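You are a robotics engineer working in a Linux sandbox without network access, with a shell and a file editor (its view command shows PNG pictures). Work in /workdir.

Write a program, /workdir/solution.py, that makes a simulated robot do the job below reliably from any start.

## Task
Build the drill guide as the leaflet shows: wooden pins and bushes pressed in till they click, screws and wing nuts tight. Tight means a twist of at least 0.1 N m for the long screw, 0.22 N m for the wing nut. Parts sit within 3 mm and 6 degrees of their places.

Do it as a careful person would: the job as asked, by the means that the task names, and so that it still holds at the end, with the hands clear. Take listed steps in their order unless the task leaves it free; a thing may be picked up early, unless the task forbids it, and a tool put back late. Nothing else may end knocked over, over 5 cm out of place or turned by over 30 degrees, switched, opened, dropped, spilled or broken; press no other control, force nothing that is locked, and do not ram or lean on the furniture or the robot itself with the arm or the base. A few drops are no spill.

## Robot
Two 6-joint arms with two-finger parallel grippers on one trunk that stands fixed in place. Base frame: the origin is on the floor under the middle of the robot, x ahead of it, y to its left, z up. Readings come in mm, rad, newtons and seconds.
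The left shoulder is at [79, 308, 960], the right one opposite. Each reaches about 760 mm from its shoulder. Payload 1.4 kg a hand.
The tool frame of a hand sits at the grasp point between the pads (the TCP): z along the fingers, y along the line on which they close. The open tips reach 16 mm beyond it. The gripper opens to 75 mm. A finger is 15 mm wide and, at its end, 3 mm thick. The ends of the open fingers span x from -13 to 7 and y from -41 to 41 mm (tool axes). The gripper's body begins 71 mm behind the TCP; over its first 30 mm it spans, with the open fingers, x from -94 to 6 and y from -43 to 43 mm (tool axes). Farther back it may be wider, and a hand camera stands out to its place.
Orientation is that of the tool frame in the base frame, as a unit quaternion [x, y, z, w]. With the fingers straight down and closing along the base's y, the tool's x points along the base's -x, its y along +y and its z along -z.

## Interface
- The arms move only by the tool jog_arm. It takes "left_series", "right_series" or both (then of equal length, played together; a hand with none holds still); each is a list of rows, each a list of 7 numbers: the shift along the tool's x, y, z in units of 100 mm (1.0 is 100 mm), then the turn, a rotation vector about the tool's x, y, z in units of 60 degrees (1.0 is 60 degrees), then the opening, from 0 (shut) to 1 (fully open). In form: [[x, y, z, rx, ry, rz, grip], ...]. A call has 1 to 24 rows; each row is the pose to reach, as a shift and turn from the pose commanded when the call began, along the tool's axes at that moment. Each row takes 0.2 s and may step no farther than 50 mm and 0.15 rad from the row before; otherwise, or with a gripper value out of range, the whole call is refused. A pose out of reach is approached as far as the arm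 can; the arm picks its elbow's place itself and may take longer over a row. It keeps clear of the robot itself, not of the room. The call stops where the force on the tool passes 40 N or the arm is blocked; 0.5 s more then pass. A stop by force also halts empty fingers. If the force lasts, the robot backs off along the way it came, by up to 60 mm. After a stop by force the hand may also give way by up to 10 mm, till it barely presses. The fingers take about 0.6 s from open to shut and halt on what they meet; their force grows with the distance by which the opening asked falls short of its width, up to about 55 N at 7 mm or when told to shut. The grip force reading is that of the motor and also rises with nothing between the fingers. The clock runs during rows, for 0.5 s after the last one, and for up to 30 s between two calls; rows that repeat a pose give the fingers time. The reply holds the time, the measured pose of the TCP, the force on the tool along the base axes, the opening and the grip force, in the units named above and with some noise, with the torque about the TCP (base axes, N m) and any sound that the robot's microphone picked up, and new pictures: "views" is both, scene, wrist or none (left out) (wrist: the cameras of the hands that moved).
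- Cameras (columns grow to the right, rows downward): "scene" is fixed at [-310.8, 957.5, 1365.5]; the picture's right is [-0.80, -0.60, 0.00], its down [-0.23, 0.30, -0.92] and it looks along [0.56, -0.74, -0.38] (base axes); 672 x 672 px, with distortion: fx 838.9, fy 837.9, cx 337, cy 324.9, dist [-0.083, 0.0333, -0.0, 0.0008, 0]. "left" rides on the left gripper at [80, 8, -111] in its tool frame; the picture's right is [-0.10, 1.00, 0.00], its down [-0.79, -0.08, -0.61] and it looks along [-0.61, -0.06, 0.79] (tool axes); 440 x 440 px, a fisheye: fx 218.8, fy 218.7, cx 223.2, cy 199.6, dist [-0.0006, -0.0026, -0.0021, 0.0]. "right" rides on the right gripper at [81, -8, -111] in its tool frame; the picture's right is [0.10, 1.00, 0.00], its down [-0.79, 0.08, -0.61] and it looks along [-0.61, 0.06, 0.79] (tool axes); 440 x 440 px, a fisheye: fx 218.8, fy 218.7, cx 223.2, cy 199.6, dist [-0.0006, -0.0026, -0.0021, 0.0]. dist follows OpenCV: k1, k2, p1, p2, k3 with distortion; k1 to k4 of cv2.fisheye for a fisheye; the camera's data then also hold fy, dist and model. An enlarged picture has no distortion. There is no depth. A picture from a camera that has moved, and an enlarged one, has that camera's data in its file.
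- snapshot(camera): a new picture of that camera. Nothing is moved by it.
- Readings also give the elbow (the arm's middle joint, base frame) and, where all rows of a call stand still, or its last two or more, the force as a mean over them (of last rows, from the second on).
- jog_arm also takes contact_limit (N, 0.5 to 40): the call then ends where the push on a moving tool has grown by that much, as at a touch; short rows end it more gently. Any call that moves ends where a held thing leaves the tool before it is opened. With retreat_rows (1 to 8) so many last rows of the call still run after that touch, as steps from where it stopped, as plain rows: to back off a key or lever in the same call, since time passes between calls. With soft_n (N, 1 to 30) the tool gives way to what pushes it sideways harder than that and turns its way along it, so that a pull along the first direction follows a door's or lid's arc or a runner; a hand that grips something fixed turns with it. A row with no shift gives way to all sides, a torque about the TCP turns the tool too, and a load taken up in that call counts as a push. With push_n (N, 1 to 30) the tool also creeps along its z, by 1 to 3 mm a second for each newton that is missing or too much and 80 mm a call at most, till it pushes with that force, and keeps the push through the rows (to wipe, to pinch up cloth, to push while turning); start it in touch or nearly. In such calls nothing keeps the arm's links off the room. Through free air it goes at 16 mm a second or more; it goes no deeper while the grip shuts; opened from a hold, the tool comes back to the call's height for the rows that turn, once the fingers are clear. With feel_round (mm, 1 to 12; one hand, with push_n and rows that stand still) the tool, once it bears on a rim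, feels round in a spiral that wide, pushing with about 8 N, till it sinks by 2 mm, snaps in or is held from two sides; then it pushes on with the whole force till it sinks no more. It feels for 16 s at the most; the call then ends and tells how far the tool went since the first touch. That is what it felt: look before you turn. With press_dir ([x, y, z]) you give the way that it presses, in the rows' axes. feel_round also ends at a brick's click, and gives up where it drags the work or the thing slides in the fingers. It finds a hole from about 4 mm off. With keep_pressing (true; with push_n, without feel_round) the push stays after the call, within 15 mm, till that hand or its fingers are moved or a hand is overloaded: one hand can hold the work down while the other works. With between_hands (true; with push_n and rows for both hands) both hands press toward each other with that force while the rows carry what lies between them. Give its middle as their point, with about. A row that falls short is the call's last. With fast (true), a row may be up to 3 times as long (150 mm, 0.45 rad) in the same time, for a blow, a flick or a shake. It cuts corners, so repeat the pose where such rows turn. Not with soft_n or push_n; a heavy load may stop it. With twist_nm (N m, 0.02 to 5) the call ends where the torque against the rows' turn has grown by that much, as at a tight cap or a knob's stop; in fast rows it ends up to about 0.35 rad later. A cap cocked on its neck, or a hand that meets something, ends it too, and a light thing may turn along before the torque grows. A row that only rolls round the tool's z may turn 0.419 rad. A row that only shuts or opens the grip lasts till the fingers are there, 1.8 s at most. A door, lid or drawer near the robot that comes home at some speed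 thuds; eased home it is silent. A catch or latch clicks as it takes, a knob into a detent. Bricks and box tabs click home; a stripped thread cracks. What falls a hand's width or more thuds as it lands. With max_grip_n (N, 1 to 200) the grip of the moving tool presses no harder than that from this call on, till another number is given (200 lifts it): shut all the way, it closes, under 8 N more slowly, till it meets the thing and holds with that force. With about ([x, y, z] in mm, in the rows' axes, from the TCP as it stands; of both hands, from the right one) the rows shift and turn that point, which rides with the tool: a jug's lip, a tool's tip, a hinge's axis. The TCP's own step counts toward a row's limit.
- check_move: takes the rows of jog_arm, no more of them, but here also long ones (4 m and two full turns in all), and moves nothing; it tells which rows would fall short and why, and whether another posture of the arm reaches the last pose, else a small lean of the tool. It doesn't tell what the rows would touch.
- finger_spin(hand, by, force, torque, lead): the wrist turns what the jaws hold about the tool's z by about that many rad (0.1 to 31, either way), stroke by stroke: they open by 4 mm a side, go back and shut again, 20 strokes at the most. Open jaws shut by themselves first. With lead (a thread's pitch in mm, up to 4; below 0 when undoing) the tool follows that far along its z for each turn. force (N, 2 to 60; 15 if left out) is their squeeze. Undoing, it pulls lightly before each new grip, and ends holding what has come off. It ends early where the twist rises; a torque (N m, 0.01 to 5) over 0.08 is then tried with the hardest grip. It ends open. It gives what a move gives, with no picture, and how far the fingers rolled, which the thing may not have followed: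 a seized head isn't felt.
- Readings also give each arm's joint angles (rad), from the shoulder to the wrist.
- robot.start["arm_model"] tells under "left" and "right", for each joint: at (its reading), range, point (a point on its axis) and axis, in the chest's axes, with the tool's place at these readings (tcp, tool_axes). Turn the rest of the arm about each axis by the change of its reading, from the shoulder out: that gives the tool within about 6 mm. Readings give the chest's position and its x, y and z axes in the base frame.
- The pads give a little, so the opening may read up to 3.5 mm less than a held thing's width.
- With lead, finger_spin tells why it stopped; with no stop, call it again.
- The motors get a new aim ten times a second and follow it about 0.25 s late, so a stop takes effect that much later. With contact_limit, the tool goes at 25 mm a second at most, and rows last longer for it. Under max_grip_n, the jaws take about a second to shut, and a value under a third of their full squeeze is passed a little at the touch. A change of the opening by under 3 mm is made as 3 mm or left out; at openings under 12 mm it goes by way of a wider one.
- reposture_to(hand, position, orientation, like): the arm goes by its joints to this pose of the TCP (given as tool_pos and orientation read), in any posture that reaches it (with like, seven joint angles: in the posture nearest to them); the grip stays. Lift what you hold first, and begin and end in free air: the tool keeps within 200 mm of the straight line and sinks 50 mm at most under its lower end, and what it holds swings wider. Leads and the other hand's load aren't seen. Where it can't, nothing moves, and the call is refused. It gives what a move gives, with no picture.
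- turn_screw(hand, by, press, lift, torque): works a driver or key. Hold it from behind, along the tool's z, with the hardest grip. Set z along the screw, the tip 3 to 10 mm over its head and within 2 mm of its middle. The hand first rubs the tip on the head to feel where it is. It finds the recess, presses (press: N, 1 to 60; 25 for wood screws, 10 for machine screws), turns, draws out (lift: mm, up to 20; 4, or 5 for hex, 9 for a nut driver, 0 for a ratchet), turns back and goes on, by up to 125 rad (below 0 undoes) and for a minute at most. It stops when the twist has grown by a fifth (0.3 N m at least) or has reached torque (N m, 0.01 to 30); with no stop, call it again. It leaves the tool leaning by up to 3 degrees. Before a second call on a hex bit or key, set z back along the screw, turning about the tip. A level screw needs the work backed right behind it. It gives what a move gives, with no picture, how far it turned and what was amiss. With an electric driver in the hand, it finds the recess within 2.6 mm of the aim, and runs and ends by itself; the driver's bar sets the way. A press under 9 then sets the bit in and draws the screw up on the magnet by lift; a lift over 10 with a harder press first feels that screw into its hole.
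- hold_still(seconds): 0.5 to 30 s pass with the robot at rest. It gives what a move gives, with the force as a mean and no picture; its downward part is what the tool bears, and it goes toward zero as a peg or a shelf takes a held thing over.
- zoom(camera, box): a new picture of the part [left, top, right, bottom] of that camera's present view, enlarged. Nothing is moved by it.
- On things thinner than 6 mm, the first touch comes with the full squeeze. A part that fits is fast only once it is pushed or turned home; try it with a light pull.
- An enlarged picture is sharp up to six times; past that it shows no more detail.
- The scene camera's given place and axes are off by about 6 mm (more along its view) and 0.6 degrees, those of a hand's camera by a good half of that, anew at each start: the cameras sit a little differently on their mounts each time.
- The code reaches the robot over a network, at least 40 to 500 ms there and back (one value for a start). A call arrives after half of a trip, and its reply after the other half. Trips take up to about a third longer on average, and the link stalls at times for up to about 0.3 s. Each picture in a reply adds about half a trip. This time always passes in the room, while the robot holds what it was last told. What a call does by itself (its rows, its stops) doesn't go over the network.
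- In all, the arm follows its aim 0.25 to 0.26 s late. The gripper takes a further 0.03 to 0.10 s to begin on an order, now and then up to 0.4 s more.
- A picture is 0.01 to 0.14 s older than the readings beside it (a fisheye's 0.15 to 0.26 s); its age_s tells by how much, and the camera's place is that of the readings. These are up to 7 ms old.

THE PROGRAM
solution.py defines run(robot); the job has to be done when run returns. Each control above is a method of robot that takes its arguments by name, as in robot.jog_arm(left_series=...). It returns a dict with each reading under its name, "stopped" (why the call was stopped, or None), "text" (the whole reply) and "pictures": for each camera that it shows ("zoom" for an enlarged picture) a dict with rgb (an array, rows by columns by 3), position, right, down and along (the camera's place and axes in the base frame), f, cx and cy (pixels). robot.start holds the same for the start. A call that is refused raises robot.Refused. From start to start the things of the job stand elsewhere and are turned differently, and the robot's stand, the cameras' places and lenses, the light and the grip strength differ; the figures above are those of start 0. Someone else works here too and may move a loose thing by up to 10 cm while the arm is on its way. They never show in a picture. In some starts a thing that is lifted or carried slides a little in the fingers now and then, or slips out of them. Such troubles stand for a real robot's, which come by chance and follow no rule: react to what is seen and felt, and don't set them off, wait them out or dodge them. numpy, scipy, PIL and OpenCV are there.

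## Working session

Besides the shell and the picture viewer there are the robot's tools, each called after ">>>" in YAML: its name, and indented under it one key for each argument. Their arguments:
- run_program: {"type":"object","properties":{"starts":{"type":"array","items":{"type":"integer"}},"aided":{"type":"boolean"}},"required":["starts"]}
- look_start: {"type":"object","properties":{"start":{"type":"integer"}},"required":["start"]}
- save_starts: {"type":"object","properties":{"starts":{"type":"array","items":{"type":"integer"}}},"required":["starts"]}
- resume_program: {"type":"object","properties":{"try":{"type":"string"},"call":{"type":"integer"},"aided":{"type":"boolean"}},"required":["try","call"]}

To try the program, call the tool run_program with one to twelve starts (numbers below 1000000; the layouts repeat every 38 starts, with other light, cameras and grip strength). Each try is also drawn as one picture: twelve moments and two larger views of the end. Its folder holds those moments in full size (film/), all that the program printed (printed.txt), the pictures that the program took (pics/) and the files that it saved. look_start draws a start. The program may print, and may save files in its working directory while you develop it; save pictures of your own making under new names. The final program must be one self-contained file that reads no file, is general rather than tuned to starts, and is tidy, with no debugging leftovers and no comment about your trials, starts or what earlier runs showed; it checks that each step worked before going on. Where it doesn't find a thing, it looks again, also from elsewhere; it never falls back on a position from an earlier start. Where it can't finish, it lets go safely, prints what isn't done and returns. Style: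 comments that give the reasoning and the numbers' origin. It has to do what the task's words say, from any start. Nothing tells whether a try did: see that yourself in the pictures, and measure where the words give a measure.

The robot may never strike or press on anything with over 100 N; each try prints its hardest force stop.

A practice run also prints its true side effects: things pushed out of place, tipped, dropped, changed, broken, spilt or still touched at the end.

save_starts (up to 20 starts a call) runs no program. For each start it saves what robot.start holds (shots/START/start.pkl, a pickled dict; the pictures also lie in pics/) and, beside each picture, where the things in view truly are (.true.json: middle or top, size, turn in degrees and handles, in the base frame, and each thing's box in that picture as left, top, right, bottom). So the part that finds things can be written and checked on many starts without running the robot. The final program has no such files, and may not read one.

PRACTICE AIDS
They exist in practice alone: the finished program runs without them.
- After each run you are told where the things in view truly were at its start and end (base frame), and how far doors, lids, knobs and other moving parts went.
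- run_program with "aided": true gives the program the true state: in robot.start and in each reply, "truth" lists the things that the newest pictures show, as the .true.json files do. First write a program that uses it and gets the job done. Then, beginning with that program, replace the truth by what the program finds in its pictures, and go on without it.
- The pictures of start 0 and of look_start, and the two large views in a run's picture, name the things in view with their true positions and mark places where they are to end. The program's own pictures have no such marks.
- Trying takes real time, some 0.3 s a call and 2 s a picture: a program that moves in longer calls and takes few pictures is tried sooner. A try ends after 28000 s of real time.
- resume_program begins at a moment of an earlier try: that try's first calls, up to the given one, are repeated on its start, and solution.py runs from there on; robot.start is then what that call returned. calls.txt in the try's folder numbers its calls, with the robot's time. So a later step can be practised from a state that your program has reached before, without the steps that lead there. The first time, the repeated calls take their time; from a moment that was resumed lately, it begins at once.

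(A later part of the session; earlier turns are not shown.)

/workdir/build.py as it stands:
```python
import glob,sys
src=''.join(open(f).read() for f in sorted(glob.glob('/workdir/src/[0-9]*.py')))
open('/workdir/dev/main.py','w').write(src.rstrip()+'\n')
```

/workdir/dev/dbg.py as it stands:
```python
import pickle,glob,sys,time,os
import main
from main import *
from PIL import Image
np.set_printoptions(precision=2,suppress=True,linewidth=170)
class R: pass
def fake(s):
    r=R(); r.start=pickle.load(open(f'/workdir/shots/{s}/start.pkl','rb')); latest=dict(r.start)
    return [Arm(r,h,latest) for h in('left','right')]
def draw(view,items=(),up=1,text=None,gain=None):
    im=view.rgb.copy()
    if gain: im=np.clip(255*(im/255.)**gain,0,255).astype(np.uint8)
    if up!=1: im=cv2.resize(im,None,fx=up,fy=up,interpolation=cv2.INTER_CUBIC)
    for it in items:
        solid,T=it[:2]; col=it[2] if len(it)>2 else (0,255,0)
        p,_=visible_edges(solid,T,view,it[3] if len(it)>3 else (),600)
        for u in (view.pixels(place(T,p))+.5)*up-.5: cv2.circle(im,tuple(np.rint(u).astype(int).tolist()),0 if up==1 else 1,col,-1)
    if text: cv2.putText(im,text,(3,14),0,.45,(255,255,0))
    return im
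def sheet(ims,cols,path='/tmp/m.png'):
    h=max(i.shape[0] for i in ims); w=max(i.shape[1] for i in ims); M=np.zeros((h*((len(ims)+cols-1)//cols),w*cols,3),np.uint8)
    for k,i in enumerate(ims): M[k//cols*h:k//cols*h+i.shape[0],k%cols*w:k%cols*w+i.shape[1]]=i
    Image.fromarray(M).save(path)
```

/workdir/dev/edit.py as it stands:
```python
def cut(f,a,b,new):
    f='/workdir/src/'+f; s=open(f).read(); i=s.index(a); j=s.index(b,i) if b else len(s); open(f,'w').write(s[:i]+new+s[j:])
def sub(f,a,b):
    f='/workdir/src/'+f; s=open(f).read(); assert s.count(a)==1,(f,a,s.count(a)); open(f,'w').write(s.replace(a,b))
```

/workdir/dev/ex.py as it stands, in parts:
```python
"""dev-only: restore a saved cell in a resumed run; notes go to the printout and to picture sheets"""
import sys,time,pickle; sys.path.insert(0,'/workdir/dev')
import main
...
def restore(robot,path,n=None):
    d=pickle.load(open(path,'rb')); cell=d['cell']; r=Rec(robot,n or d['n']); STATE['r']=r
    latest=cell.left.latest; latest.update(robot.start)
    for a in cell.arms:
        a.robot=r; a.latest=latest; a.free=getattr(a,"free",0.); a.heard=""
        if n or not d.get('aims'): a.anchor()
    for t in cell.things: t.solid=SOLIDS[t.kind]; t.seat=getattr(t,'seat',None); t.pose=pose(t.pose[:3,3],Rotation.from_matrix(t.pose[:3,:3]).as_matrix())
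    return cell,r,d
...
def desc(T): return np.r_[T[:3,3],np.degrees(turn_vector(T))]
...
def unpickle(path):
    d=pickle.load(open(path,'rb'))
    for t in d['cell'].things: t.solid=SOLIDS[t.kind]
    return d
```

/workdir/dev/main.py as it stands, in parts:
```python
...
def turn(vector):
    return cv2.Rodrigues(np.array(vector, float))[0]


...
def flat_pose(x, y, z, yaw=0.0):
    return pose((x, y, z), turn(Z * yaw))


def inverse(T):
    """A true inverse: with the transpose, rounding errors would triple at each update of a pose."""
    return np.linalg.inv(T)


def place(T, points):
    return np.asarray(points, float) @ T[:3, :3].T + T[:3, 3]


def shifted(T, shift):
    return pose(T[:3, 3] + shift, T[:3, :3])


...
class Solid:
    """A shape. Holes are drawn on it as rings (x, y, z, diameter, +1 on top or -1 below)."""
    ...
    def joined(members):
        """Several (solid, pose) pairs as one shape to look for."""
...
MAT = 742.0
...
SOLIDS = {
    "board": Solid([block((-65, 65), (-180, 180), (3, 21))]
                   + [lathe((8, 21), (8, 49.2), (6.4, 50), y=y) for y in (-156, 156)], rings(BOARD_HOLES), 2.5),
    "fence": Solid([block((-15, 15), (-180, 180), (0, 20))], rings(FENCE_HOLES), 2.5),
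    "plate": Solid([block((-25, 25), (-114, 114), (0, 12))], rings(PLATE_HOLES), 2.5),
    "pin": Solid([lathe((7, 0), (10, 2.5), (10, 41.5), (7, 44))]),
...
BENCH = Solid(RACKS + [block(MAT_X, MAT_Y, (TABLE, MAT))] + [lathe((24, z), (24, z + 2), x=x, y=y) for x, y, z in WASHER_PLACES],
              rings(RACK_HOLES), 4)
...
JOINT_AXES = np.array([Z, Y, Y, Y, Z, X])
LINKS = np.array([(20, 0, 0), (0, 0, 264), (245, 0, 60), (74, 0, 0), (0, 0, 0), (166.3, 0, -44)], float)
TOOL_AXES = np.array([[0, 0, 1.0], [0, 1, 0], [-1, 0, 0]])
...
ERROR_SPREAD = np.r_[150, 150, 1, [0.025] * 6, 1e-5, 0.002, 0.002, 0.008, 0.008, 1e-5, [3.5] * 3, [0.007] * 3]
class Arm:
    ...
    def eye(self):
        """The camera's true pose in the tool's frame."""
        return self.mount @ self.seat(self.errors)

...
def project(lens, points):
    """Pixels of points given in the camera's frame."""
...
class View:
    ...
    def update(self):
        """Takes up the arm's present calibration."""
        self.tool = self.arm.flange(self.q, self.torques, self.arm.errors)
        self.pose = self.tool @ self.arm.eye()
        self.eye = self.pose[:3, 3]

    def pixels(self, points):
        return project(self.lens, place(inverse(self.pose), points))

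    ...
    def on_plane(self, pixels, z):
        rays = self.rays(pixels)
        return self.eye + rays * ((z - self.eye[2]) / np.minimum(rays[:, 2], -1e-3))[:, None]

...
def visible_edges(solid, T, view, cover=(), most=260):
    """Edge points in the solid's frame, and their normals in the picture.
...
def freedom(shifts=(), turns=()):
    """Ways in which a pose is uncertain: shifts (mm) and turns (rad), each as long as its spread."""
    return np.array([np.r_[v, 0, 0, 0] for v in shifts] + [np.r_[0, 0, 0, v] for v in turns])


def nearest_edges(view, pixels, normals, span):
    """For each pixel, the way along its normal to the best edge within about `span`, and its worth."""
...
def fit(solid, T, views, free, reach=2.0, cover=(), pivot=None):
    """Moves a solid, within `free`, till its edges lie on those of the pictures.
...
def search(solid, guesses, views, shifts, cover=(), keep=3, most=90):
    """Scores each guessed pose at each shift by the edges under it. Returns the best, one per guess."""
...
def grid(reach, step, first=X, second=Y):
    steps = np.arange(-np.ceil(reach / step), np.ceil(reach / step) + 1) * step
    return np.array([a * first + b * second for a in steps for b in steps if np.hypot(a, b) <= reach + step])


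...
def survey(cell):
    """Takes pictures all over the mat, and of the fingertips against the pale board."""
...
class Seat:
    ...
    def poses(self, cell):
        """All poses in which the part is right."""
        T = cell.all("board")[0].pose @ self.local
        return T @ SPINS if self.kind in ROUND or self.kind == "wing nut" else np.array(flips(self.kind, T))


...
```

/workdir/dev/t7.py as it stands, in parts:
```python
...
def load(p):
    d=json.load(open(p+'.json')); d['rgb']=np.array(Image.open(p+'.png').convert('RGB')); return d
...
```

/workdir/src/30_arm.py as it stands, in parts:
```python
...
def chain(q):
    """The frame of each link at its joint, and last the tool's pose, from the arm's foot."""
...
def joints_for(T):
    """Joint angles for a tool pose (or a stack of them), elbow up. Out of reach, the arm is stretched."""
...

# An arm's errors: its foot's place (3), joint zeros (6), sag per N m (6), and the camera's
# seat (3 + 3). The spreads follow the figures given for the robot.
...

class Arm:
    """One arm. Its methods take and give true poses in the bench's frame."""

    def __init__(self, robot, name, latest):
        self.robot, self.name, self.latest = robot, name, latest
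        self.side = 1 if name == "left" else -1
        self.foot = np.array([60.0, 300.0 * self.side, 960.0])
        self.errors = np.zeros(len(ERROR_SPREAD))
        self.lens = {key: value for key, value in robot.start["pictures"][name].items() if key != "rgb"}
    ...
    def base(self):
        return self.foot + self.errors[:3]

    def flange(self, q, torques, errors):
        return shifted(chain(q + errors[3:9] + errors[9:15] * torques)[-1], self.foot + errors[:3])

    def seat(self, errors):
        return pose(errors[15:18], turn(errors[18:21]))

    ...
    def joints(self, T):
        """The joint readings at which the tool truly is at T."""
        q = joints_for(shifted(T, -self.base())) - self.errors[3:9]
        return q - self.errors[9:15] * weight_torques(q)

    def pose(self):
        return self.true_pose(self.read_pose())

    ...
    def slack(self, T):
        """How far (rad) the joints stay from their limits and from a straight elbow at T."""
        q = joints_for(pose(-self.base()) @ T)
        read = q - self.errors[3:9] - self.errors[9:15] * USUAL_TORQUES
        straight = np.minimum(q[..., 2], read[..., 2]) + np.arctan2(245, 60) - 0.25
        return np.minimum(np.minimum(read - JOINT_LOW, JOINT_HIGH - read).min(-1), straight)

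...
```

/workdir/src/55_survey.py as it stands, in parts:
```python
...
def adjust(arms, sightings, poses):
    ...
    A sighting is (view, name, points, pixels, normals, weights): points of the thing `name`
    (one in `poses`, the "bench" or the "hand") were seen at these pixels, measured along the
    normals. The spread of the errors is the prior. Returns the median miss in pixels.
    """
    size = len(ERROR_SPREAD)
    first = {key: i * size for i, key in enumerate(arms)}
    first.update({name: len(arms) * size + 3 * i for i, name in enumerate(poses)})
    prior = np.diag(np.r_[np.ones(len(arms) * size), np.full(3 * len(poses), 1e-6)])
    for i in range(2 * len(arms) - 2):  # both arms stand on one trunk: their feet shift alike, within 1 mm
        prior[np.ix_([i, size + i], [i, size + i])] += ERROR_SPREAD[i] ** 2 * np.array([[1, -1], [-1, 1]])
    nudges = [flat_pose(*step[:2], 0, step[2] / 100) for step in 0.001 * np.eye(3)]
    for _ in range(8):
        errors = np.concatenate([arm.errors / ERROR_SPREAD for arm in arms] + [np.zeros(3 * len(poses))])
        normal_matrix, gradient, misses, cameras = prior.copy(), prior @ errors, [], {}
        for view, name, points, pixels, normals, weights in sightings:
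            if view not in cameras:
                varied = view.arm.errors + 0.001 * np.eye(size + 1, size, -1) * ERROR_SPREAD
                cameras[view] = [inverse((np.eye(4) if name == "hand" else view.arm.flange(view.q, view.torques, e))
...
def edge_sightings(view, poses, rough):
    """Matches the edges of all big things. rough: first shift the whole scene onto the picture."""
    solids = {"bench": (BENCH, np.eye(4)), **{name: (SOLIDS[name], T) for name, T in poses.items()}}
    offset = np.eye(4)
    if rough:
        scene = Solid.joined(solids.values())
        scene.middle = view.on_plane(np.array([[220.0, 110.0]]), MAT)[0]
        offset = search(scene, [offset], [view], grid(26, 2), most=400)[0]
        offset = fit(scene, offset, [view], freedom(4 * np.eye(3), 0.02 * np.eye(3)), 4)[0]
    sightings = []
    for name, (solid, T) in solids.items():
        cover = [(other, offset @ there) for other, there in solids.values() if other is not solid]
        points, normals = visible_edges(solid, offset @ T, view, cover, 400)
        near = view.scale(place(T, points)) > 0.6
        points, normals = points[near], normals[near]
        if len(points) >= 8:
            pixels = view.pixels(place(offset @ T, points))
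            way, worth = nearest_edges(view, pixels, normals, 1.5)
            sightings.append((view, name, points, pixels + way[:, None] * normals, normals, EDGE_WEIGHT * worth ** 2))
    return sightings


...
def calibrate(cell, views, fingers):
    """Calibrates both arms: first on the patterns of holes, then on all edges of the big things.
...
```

```bash
cd /workdir; cat > dev/t19.py <<'EOF'
# free camera pose + information per view (wide and survey)
from ex import *
import os; os.chdir('/tmp')
d=unpickle('/workdir/runs/057_start1/wide.pk'); e=unpickle('/workdir/runs/014_start1/survey.pk')
for a,b in zip(e['cell'].arms,unpickle('/workdir/runs/014_start1/found2.pk')['cell'].arms): a.errors=b.errors
for a,b in zip(d['cell'].arms,pickle.load(open('/tmp/wide_errors.pk','rb'))): a.errors=b
truth={'board':flat_pose(570,-112,742),'fence':flat_pose(455,-112,742),'plate':flat_pose(385,-112,742)}
scene=Solid.joined([(BENCH,np.eye(4))]+[(SOLIDS[k],T) for k,T in truth.items()])
out=[]
for v in d['views']+e['views']:
    v.update(); scene.middle=v.eye+v.pose[:3,2]*130
    T=search(scene,[np.eye(4)],[v],grid(6,1,v.pose[:3,0],v.pose[:3,1]),most=400)[0]
    for reach in (3,1.5,1): T,s=fit(scene,T,[v],freedom(6*np.eye(3),.04*np.eye(3)),reach)
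    cam=inverse(T)@v.pose; p,n=visible_edges(scene,T,v,(),600); px=v.pixels(place(T,p)); way,w=nearest_edges(v,px,n,1.2)
    J=np.array([((project(v.lens,place(inverse(cam@pose(s6[:3],turn(s6[3:]))),p))-px)*n).sum(1)/1e-4 for s6 in 1e-4*np.eye(6)]).T
    H=J.T*(w**2)@J/max(1,(w**2).sum()/25)/.5**2
    out.append((v.arm.name,v.q,v.torques,cam,s,H,np.average(abs(way),weights=w))); v.field=None
pickle.dump(out,open('/tmp/free2.pk','wb')); print(np.array([o[4] for o in out])*10,np.array([o[6] for o in out])*10)
EOF
cat > dev/t20.py <<'EOF'
from ex import *
np.set_printoptions(precision=3)
d=unpickle('/workdir/runs/057_start1/wide.pk'); cell=d['cell']; out=pickle.load(open('/tmp/free2.pk','rb'))
N={'gain':6,'sin':12,'play':6,'link':18,'tilt':2,'tool':6,'axes':18,'fix':0,'com':3}
def chain2(q,dl,da):
    R,p=np.eye(3),np.zeros(3)
    for a,ax,l,t in zip(q,JOINT_AXES,LINKS+dl,da):
        R=R@turn(t)@turn(ax*a); p=p+R@l
    return pose(p,R@TOOL_AXES)
for arm in cell.arms:
    data=[o for o in out if o[0]==arm.name]
    Ls=[np.linalg.cholesky(np.linalg.inv(np.linalg.inv(o[5]+1e-6*np.eye(6))+np.diag([.15**2]*3+[.001**2]*3))).T for o in data]
    def model(e,x,o,terms):
        q,tq=o[1],o[2]; dq=e[3:9]+e[9:15]*tq; k=0; dl=np.zeros((6,3)); da=np.zeros((6,3))
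        for t in terms:
            y=x[k:k+N[t]]; k+=N[t]
            if t=='gain': dq=dq+y*.01*(q-[0,.5,.3,.6,0,0])
            if t=='sin': dq=dq+y[:6]*.01*np.sin(q)+y[6:]*.01*np.cos(q)
            if t=='play': dq=dq+y*.01*np.tanh(tq/.05)
            if t=='link': dl=y.reshape(6,3)*3
            if t=='tilt': da[0,:2]=y*.01
            if t=='axes': da=y.reshape(6,3)*.01
        return shifted(chain2(q+dq,dl,da),arm.foot+(np.array([100.,0,0]) if 'fix' in terms else e[:3]))@arm.mount@arm.seat(e)
    for terms in ((),('fix',),('gain',),('gain','fix'),('play',),('tilt',),('link',),('link','fix'),('sin',),('sin','fix'),('axes',),('axes','fix')):
        n=sum(N[t] for t in terms)
        def res(p,prior=True):
            e=p[:21]*ERROR_SPREAD; D=[inverse(o[3])@model(e,p[21:],o,terms) for o in data]
            r=np.array([L@np.r_[T[:3,3],cv2.Rodrigues(T[:3,:3])[0][:,0]] for L,T in zip(Ls,D)])
            return np.r_[r.ravel(),p] if prior else r
        s=least_squares(res,np.r_[arm.errors/ERROR_SPREAD,np.zeros(n)],loss='soft_l1',max_nfev=12); e=s.x[:21]*ERROR_SPREAD
        print(arm.name,terms,'cost %.0f'%s.cost,e[:3].round(1),e[3:9],e[10:14],e[15:18].round(1),e[18:],'|',s.x[21:].round(1))
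EOF
cd dev; OMP_NUM_THREADS=1 python t19.py; OMP_NUM_THREADS=1 python t20.py
```

```text
[7.4 7.  6.7 6.6 7.  6.9 7.5 7.  5.5 5.3 5.5 5.1 5.8 5.4 5.9 7.  7.5 7.3 7.1 7.1 7.5 7.8 7.6 7.5 7.3 7.7 6.8 7.2 7.1 7.3 7.6 7.5 7.6 7.4 7.1 6.9 7.  7.1 6.4 7.8 8.  7.8
 7.9 7.5 8.2 6.2 5.8 5.3 5.7 6.  5.5 5.4 5.4 5.2 5.  6.4 7.5 5.9 6.5 5.7 6.  6.7 6.7 6.5 6.6 6.5 6.5 5.7 5.4 6.4 6.6 6.5 5.5 5.1 5.  6.5 6.  5.4 5.6 4.9 4.8 5.3 5.7 5.5
 4.6 4.6 5.1 5.3 5.3 5.7 7.4 7.2 6.9 7.  7.4 7.5 6.4 7.7 6.9 6.9 6.2 6.1 6.1 6.  6.4 6.3 6.3 6.6 6.5 6.7] [3.2 3.1 4.7 3.1 3.  2.9 2.8 3.3 3.7 3.8 3.5 3.5 3.5 3.3 3.6 3.5 3.2 3.3 3.3 3.  2.8 2.7 2.7 2.8 2.7 3.  3.  2.7 2.8 2.6 3.1 2.9 2.5 2.9 3.1 3.  3.5 2.9 2.7 3.4 3.1 2.8
 3.5 2.4 2.6 4.  3.8 4.2 4.  3.6 4.3 4.2 3.8 3.6 4.2 4.1 3.3 3.8 4.2 3.8 3.9 4.1 3.5 3.1 3.8 3.8 4.2 4.1 4.3 3.8 3.7 3.8 4.6 4.1 4.4 4.1 4.6 5.  4.3 4.1 4.1 5.  4.2 4.5
 4.4 4.4 4.1 4.2 4.2 3.9 3.1 3.4 2.8 2.8 2.9 2.8 2.7 3.2 3.2 2.7 4.4 4.3 4.2 4.6 3.4 4.3 3.9 4.4 4.1 4. ]
left () cost 248 [102.8   0.8  -0.8] [-0.001 -0.019  0.009 -0.002  0.007 -0.016] [ 0.002  0.     0.009 -0.003] [-0.3 -3.7 -2.4] [-0.005 -0.003 -0.001] | []
left ('fix',) cost 269 [2.5 0.  1.5] [ 0.003 -0.011 -0.002 -0.     0.008 -0.01 ] [ 0.001  0.001  0.011 -0.008] [-0.6 -4.2 -1.7] [-0.005 -0.002 -0.002] | []
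left ('gain',) cost 238 [102.    1.2  -0.4] [-0.002 -0.01   0.004 -0.003  0.007 -0.016] [ 0.001  0.001  0.01  -0.003] [-0.4 -3.7 -2.3] [-0.004 -0.002 -0.001] | [-0.3  0.5  0.1  0.2  0.  -0. ]
left ('gain', 'fix') cost 265 [82.2  0.7  8.7] [ 0.002 -0.007  0.    -0.003  0.008 -0.015] [0.001 0.    0.012 0.005] [-0.1 -3.9 -2.4] [-0.004 -0.005  0.   ] | [-0.3 -0.  -0.2  0.2  0.7 -0. ]
left ('play',) cost 241 [102.8   0.8  -0.7] [-0.001 -0.018  0.01  -0.002  0.007 -0.016] [ 0.002  0.     0.007 -0.004] [-0.2 -3.7 -2.4] [-0.005 -0.003 -0.001] | [ 0.  -0.1 -0.   0.1  0.  -1.4]
left ('tilt',) cost 210 [101.9   1.1  -2. ] [-0.002 -0.009  0.007 -0.001  0.004 -0.015] [0.001 0.    0.007 0.004] [-0.3 -3.6 -2.2] [-0.004 -0.001 -0.002] | [ 0.1 -1.1]
left ('link',) cost 227 [104.    1.    1.8] [-0.002 -0.009 -0.002 -0.004  0.008 -0.015] [ 0.001  0.001  0.007 -0.002] [-0.2 -2.1 -1.6] [-0.005 -0.002 -0.002] | [-1.   0.1 -0.4 -0.1  0.1  0.2  0.3  0.1  0.1  0.4  0.1 -0.1 -0.  -0.5 -0.1 -0.  -0.  -0.6]
left ('link', 'fix') cost 266 [17.3  0.2  6.4] [ 0.003 -0.007 -0.001 -0.004  0.008 -0.011] [ 0.001  0.001  0.009 -0.005] [-0.2 -3.2 -1. ] [-0.005 -0.003 -0.002] | [ 0.   0.1  0.3  0.1  0.1 -0.2  0.1  0.1  0.2 -0.4  0.1 -0.   0.1 -0.3 -0.   0.1 -0.  -0.5]
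left ('sin',) cost 224 [102.2   1.3  -0.1] [ 0.002 -0.017  0.007 -0.016  0.005 -0.016] [ 0.     0.001  0.01  -0.002] [-0.4 -3.9 -2.2] [-0.004 -0.003 -0.001] | [-0.2  1.6 -0.   1.  -0.  -0.1 -0.4  0.6 -0.6  1.1  0.2 -0. ]
left ('sin', 'fix') cost 241 [2.8 0.  1.5] [ 0.    -0.011  0.005 -0.016  0.007 -0.011] [ 0.001  0.     0.012 -0.007] [-0.6 -4.  -2.1] [-0.005 -0.002 -0.002] | [-0.4  0.5 -0.5  0.8  0.  -0.1  0.2  0.7 -0.5  1.3  0.1 -0. ]
left ('axes',) cost 220 [100.7   1.5   4.2] [-0.003  0.018 -0.    -0.007  0.008 -0.017] [-0.     0.002  0.01   0.013] [ 0.  -5.1 -1.2] [-0.005 -0.004  0.001] | [-0.2 -1.3  0.1 -0.1  0.6 -0.   0.2 -0.4  0.  -0.3  0.4 -0.2 -0.2 -1.2  0.   0.   0.4  0. ]
left ('axes', 'fix') cost 209 [12.6  0.1  5.7] [ 0.005  0.003  0.    -0.006  0.005 -0.012] [0.001 0.001 0.009 0.008] [-0.4 -4.4 -1.6] [-0.004 -0.002 -0.001] | [ 0.1 -1.3  0.1 -0.3  0.1 -0.4  0.4 -0.1 -0.  -0.  -0.  -0.3 -0.3 -0.1  0.1 -0.1  0.4  0.1]
right () cost 375 [112.    2.5  -1.4] [ 0.002 -0.021  0.008  0.032 -0.018 -0.014] [0.002 0.001 0.008 0.012] [ 2.8 -3.2 -3.6] [-0.    -0.005 -0.009] | []
right ('fix',) cost 829 [0. 0. 0.] [-0.005  0.031 -0.047  0.04  -0.023 -0.021] [-0.001  0.004  0.01  -0.017] [ 1.9 -3.  -2.1] [ 0.002 -0.002 -0.005] | []
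right ('gain',) cost 369 [112.1   2.8  -0.6] [ 0.001 -0.015  0.015  0.027 -0.018 -0.014] [0.001 0.    0.012 0.024] [ 2.7 -3.3 -3.8] [ 0.001 -0.005 -0.009] | [ 0.1  0.1 -0.2  0.4  0.6  0. ]
right ('gain', 'fix') cost 689 [82.1  0.7  0.5] [ 0.003  0.011 -0.052  0.039 -0.022 -0.023] [0.003 0.004 0.004 0.018] [ 2.4 -1.9 -4. ] [ 0.004 -0.005 -0.003] | [-1.4 -2.   0.6  0.1  1.3 -0.2]
right ('play',) cost 356 [111.8   2.4  -1.5] [ 0.002 -0.018  0.009  0.033 -0.019 -0.013] [ 0.002  0.001  0.004 -0.002] [ 2.8 -3.2 -3.5] [-0.    -0.005 -0.009] | [ 0.  -0.2  0.1  0.2  0.3  1.7]
right ('tilt',) cost 210 [110.    2.4  -1.6] [ 0.001  0.002  0.005  0.032 -0.013 -0.013] [0.001 0.001 0.008 0.016] [ 2.5 -3.4 -3.4] [ 0.    -0.005 -0.008] | [-0.2 -1.5]
right ('link',) cost 331 [113.3   1.5   0.3] [-0.    -0.014  0.004  0.028 -0.022 -0.019] [0.002 0.002 0.009 0.003] [ 2.3 -2.1 -2.9] [-0.    -0.005 -0.004] | [-0.5  0.1 -0.2 -0.1  0.1  0.   0.3  0.1  0.2  0.6  0.1 -0.2 -0.2  0.6 -0.2 -0.2  0.1 -0.3]
right ('link', 'fix') cost 714 [98.4  0.9  0.6] [-0.006 -0.012 -0.006  0.028 -0.022 -0.025] [0.001 0.004 0.009 0.008] [ 2.5 -5.  -1.1] [-0.001 -0.004 -0.003] | [ 2.  -0.1  1.2  0.3 -0.1 -0.4  0.8 -0.1  0.4 -1.  -0.1  0.3  0.4  0.3  0.3  0.4 -0.  -0.3]
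right ('sin',) cost 353 [111.7   2.9  -1.1] [ 0.002 -0.023  0.025  0.019 -0.009 -0.015] [ 0.003 -0.001  0.013  0.024] [ 2.7 -3.2 -3.8] [ 0.001 -0.004 -0.008] | [-0.  -1.1 -0.4  0.9  0.5 -0.  -0.1  0.  -0.4  0.8 -1.   0. ]
right ('sin', 'fix') cost 625 [0. 0. 0.] [ 0.018 -0.009 -0.018  0.029 -0.014 -0.018] [ 0.008 -0.004  0.019  0.   ] [ 2.2 -2.8 -3.5] [ 0.001 -0.002 -0.006] | [-2.8 -7.2  0.3  1.6  0.  -0.2 -1.1  0.6 -0.4  0.5 -0.9 -0.4]
right ('axes',) cost 194 [110.    2.5  -1. ] [ 0.008  0.003  0.005  0.028 -0.012 -0.012] [0.001 0.001 0.008 0.015] [ 2.6 -3.5 -3.4] [-0.    -0.005 -0.007] | [-0.2 -1.5  0.1  0.5  0.  -0.6 -0.1  0.1 -0.2  0.1  0.3 -0.2 -0.1 -0.3 -0.2 -0.2  0.3 -0.2]
right ('axes', 'fix') cost 753 [111.6   1.    0.7] [-0.003  0.024 -0.041  0.034 -0.017 -0.017] [0.    0.005 0.012 0.032] [ 1.8 -4.1 -0.8] [ 0.002 -0.005 -0.002] | [ 0.2 -1.5 -0.1 -0.1  0.8 -0.1  0.2 -0.6 -0.1 -0.4  0.2  0.3 -0.3  0.5 -0.  -0.  -0.  -0. ]
```

```bash
cd /workdir; cat > /tmp/e.py <<'EOF'
import sys; sys.path.insert(0,'/workdir/dev')
from edit import *
cut('30_arm.py',"# An arm's errors:",'class Arm','''# An arm's errors: its foot's place (3), joint zeros (6), sag per N m (6), the camera's seat
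# (3 + 3) and the foot's tilt (2). The spreads follow the figures given for the robot.
ERROR_SPREAD = np.r_[150, 150, 3, [0.02] * 6, 1e-5, 0.0015, 0.0015, 0.008, 0.008, 1e-5,
                     [3.5] * 3, [0.007] * 3, [0.012] * 2]


''')
sub('30_arm.py','''    def flange(self, q, torques, errors):
        return shifted(chain(q + errors[3:9] + errors[9:15] * torques)[-1], self.foot + errors[:3])
''','''    def stand(self, errors):
        return pose(self.foot + errors[:3], turn((*errors[21:23], 0)))

    def flange(self, q, torques, errors):
        return self.stand(errors) @ chain(q + errors[3:9] + errors[9:15] * torques)[-1]
''')
sub('30_arm.py','q = joints_for(shifted(T, -self.base())) - self.errors[3:9]','q = joints_for(inverse(self.stand(self.errors)) @ T) - self.errors[3:9]')
sub('30_arm.py','q = joints_for(pose(-self.base()) @ T)','q = joints_for(inverse(self.stand(self.errors)) @ T)')
sub('55_survey.py','alike, within 1 mm','alike, within 8 mm')
sub('55_survey.py','+= ERROR_SPREAD[i] ** 2 *','+= (ERROR_SPREAD[i] / 8) ** 2 *')
sub('55_survey.py','''        scene.middle = view.on_plane(np.array([[220.0, 110.0]]), MAT)[0]
        offset = search(scene, [offset], [view], grid(26, 2), most=400)[0]''','''        scene.middle = view.eye + 180 * view.pose[:3, 2]
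        offset = search(scene, [offset], [view], grid(24, 2, *view.pose[:3, :2].T), most=400)[0]''')
EOF
python /tmp/e.py; python build.py; cat >> dev/ex.py <<'EOF'
def pad(cell):
    for a in cell.arms: a.errors=np.r_[a.errors,np.zeros(len(ERROR_SPREAD)-len(a.errors))]
EOF
sed -i 's/^    for t in d\[.cell.\].things: t.solid=SOLIDS\[t.kind\]$/&\n    pad(d["cell"])/; s/^    latest=cell.left.latest; latest.update(robot.start)/    pad(cell)\n&/' dev/ex.py
cat > dev/t17.py <<'EOF'
from ex import *
np.set_printoptions(precision=3)
out=pickle.load(open('/tmp/free2.pk','rb'))
def score(cell,poses):
    for arm in cell.arms:
        r=np.array([place(arm.flange(o[1],o[2],arm.errors)@arm.eye(),(0,0,130.))-place(o[3],(0,0,130.)) for o in out if o[0]==arm.name])
        print('  ',arm.name,'mean',r.mean(0).round(1),'rms',r.std(0).round(1),'max',abs(r).max(0).round(1),arm.errors[:3].round(1),arm.errors[3:9],arm.errors[10:14],arm.errors[15:18].round(1),arm.errors[21:])
    print('  ',[desc(T)[[0,1,5]].round(1).tolist() for T in poses.values()])
wide=unpickle('../runs/057_start1/wide.pk')['views']
for w,extra in eval(sys.argv[1]):
    main.EDGE_WEIGHT=w
    d=unpickle('../runs/014_start1/survey.pk'); cell,views,fingers=d['cell'],d['views'],d['fingers']
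    fingers=[(v,n,p-(.7,0,1.5),*r) for v,n,p,*r in fingers]
    for arm in cell.arms:
        mine=sorted([v for v in wide if v.arm.name==arm.name],key=lambda v:v.q[3])
        for k in extra: v=copy.copy(mine[k]); v.arm=arm; views.append(v)
    for v in views: v.update()
    t0=time.time(); poses,miss,_=calibrate(cell,views,fingers); print(w,extra,miss,time.time()-t0); score(cell,poses)
pickle.dump([a.errors for a in cell.arms],open('/tmp/best_errors.pk','wb'))
EOF
cd dev; OMP_NUM_THREADS=1 python t17.py "[(1,()),(.2,()),(1,(0,2,4,11,-1))]" & cd /workdir/dev; OMP_NUM_THREADS=1 python t17.py "[(.2,(0,2,4,11,-1)),(.05,(0,2,4,11,-1)),(.2,range(0,45,2))]" > /tmp/o2; wait; cat /tmp/o2
```

```text
1 () 0.4705892408500997 15.81971788406372
   left mean [-0.7 -0.4  0.3] rms [0.9 1.1 1.3] max [2.6 3.6 4.4] [103.6   1.2   4. ] [-0.008 -0.019  0.029 -0.026  0.009 -0.023] [0.002 0.001 0.011 0.018] [ 0.7 -3.6 -0.6] [-0.002 -0.009]
   right mean [ 0.4 -0.6  0.5] rms [0.8 1.1 0.8] max [2.5 3.1 1.9] [110.    2.4  -1.3] [-0.001 -0.01  -0.004  0.031 -0.015 -0.018] [0.001 0.004 0.011 0.032] [ 2.7 -3.  -1.9] [-0.002 -0.012]
   [[384.7, -112.3, -0.0], [569.6, -112.3, -0.2], [454.8, -112.1, -0.1]]
0.2 () 0.4829019046423704 16.110472202301025
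   left mean [-0.3 -0.6  0.1] rms [0.7 1.1 1.1] max [2.2 3.5 4.8] [102.7   1.1   2.2] [-0.006 -0.015  0.019 -0.017  0.009 -0.023] [0.002 0.001 0.011 0.014] [ 0.8 -3.5 -0.3] [-0.002 -0.011]
   right mean [ 0.2 -0.7  0.4] rms [0.9 1.4 0.8] max [2.9 3.9 2. ] [109.5   2.3  -0.5] [-0.002 -0.01   0.004  0.028 -0.013 -0.021] [0.001 0.002 0.015 0.021] [ 2.9 -3.1 -1.2] [-0.002 -0.013]
   [[384.7, -112.5, -0.0], [569.5, -112.3, -0.2], [454.8, -112.2, -0.2]]
1 (0, 2, 4, 11, -1) 0.5120366426136281 23.569057941436768
   left mean [-0.2 -0.1 -0.3] rms [0.6 0.8 1. ] max [1.5 1.9 5.1] [101.7   2.4  -0.1] [-0.007 -0.001  0.008 -0.007  0.008 -0.024] [0.001 0.001 0.009 0.01 ] [ 0.9 -3.8 -1.1] [-0.004 -0.015]
   right mean [-0.1 -0.8 -0.3] rms [0.6 0.9 0.7] max [1.6 2.8 2.3] [109.5   1.7  -2.2] [ 0.002  0.001 -0.003  0.035 -0.018 -0.016] [0.001 0.002 0.01  0.04 ] [ 2.7 -3.6 -3.2] [-0.001 -0.015]
   [[384.5, -112.3, 0.0], [569.8, -112.1, -0.1], [454.8, -112.3, -0.0]]
0.2 (0, 2, 4, 11, -1) 0.5323469147230354 22.900412797927856
   left mean [-0.3 -0.3 -0.4] rms [0.6 1.  1. ] max [1.5 2.5 5.4] [101.4   2.2  -0. ] [-0.007 -0.003  0.009 -0.007  0.008 -0.024] [0.001 0.001 0.011 0.011] [ 0.8 -3.7 -0.4] [-0.004 -0.016]
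   right mean [-0.1 -0.8 -0.4] rms [0.7 1.2 0.8] max [2.  3.5 3.4] [108.5   1.2  -3.6] [ 0.001 -0.005 -0.001  0.039 -0.015 -0.02 ] [0.001 0.001 0.015 0.03 ] [ 2.9 -3.7 -1.5] [ 0.001 -0.018]
   [[384.6, -112.4, 0.1], [569.7, -112.2, -0.0], [454.8, -112.3, 0.0]]
0.05 (0, 2, 4, 11, -1) 0.5567178576319445 23.748301029205322
   left mean [-0.3 -0.3 -0.3] rms [0.7 1.1 1. ] max [1.4 2.7 5.4] [101.3   2.    0.4] [-0.006 -0.004  0.01  -0.007  0.007 -0.024] [0.001 0.    0.012 0.009] [ 0.8 -3.6 -0.3] [-0.003 -0.015]
   right mean [ 0.1 -0.7 -0.3] rms [0.8 1.5 0.8] max [2.  3.9 3.6] [108.1   1.4  -2.3] [-0.001  0.    -0.001  0.037 -0.013 -0.022] [0.001 0.001 0.015 0.012] [ 2.9 -3.7 -1.1] [ 0.001 -0.018]
   [[384.6, -112.5, 0.1], [569.6, -112.2, -0.0], [454.8, -112.3, 0.0]]
0.2 range(0, 45, 2) 0.565353925722942 50.79890966415405
   left mean [-0.3  0.3 -0.4] rms [0.6 0.9 1. ] max [1.7 2.1 5.5] [100.8   2.8   0. ] [-0.006  0.003  0.006 -0.008  0.007 -0.024] [0.001 0.001 0.012 0.01 ] [ 0.9 -3.6 -0.7] [-0.003 -0.017]
   right mean [-0.5 -0.  -0.3] rms [0.7 1.2 0.7] max [2.6 2.5 2.8] [108.3   2.1  -3.1] [-0.    -0.007  0.003  0.038 -0.012 -0.025] [0.002 0.    0.012 0.022] [ 3.8 -3.8 -1.8] [-0.001 -0.016]
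   [[384.5, -112.0, 0.1], [569.6, -111.9, -0.1], [454.7, -111.9, -0.0]]
```

```bash
cd /workdir && wc -l src/* dev/ex.py && cat build.py && cat solution.py && cat dev/ex.py
```

```text
   186 src/10_geometry.py
    70 src/20_bench.py
   270 src/30_arm.py
   178 src/40_views.py
   156 src/45_fit.py
   170 src/50_cell.py
   197 src/55_survey.py
   188 src/60_parts.py
   167 src/65_grasps.py
   138 src/70_handling.py
   197 src/75_seating.py
    60 src/78_turning.py
   106 src/80_staging.py
    52 dev/ex.py
  2135 total
import glob,sys
src=''.join(open(f).read() for f in sorted(glob.glob('/workdir/src/[0-9]*.py')))
open('/workdir/dev/main.py','w').write(src.rstrip()+'\n')
import sys; sys.path.insert(0,'/workdir/dev')
from ex import *
def run(robot):
    cell,r,d=restore(robot,'/workdir/runs/014_start1/found2.pk'); rng=np.random.default_rng(1); views=[]
    for arm in cell.arms:
        goals=[]; obstacles=cell.obstacles()
        while len(goals)<45:
            x,y=((440,228) if rng.random()<(.6 if arm.side>0 else .25) else (rng.uniform(400,590),rng.uniform(-200,-30)))+rng.uniform(-25,25,2)
            T=pose((x,y,rng.choice([805,825,870])),hand_axes(rng.uniform(-130,130),rng.uniform(-35,55)))
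            T=shifted(T,-T[:3,2]*(1,1,0)*(T[2,3]-790))
            if arm.slack(T)>.06 and obstacles.around(arm,T,30)>=11.9: goals.append(T)
        now=arm.pose(); arm.opening=75 if arm.side<0 else 30
        while goals:
            q=arm.joints(now); k=int(np.argmin([abs(arm.joints(T)-q).sum() for T in goals])); now=goals.pop(k)
            try: cell.travel(arm,now)
            except Trouble as e: print(e); continue
            views.append(arm.snapshot())
    cell.left.latest.pop('pictures',None); save(dict(cell=cell,views=views),'wide.pk'); print(len(views))
"""dev-only: restore a saved cell in a resumed run; notes go to the printout and to picture sheets"""
import sys,time,pickle; sys.path.insert(0,'/workdir/dev')
import main
from main import *
from rec import *
from dbg import draw,sheet
np.set_printoptions(precision=1,suppress=True,linewidth=170)
IMS=[]; STATE={'quiet':()}
def note(*what):
    out=[]; pics=[]
    for w in what:
        if isinstance(w,tuple) and len(w) and isinstance(w[0],View): pics.append(w)
        elif isinstance(w,(float,np.floating)): out.append('%.2f'%w)
        else: out.append(str(w))
    r=STATE.get('r'); line=f"[{r.n if r else ''}] "+' '.join(out)
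    for w in pics:
        items=[(w[i],w[i+1],c) for i,c in zip(range(1,len(w),2),((0,255,0),(255,0,255),(0,255,255)))]
        IMS.append(cv2.resize(draw(w[0],items,text=line[:50]),(440,440))); line+=f' #{len(IMS)-1}'
        cv2.imwrite(f'n{len(IMS)-1:03d}.jpg',IMS[-1][...,::-1]); 
        if STATE.get('views') and len(w)>1:
            v=copy.copy(w[0]); v.field=None; v.arm=None; pickle.dump((what[:2] if isinstance(what[1],str) else what[:1],v,w[2]),open(f'v{len(IMS)-1:03d}.pk','wb'))
        if STATE.get('lean'): IMS[-1]=None
    if r: r.log.write('  NOTE '+line+'\n'); r.log.flush()
    if str(what[0]) not in STATE['quiet']: print(line)
main.note=note
def restore(robot,path,n=None):
    d=pickle.load(open(path,'rb')); cell=d['cell']; r=Rec(robot,n or d['n']); STATE['r']=r
    pad(cell)
    latest=cell.left.latest; latest.update(robot.start)
    for a in cell.arms:
        a.robot=r; a.latest=latest; a.free=getattr(a,"free",0.); a.heard=""
        if n or not d.get('aims'): a.anchor()
    for t in cell.things: t.solid=SOLIDS[t.kind]; t.seat=getattr(t,'seat',None); t.pose=pose(t.pose[:3,3],Rotation.from_matrix(t.pose[:3,:3]).as_matrix())
    return cell,r,d
def keep(cell,name,**kw):
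    r=cell.left.robot; lat=cell.left.latest; pics=lat.pop('pictures',None); save(dict(cell=cell,n=r.n,aims=True,**kw),name+'.pk'); note('state',name,'call',r.n)
def desc(T): return np.r_[T[:3,3],np.degrees(turn_vector(T))]
def extra(arm):
    t=arm.latest['text']; return [l[:110] for l in t.split('\n') if not l.startswith(('left_','right_','chest','time','left joints','right joints','stops so far'))]
def kinds(cell,kind): return [t for t in cell.things if t.kind==kind]
def load_view(arm,stem,width=28):
    import json
    d=json.load(open(stem+'.json')); d['rgb']=cv2.imread(stem+'.png')[...,::-1].copy(); arm.latest[f'{arm.name}_gripper_width']=width
    if 'dist' not in d and 'zoom' not in stem: d={**arm.lens,**d}
    return View(arm,d)
def unpickle(path):
    d=pickle.load(open(path,'rb'))
    for t in d['cell'].things: t.solid=SOLIDS[t.kind]
    pad(d["cell"])
    return d
def pad(cell):
    for a in cell.arms: a.errors=np.r_[a.errors,np.zeros(len(ERROR_SPREAD)-len(a.errors))]
```

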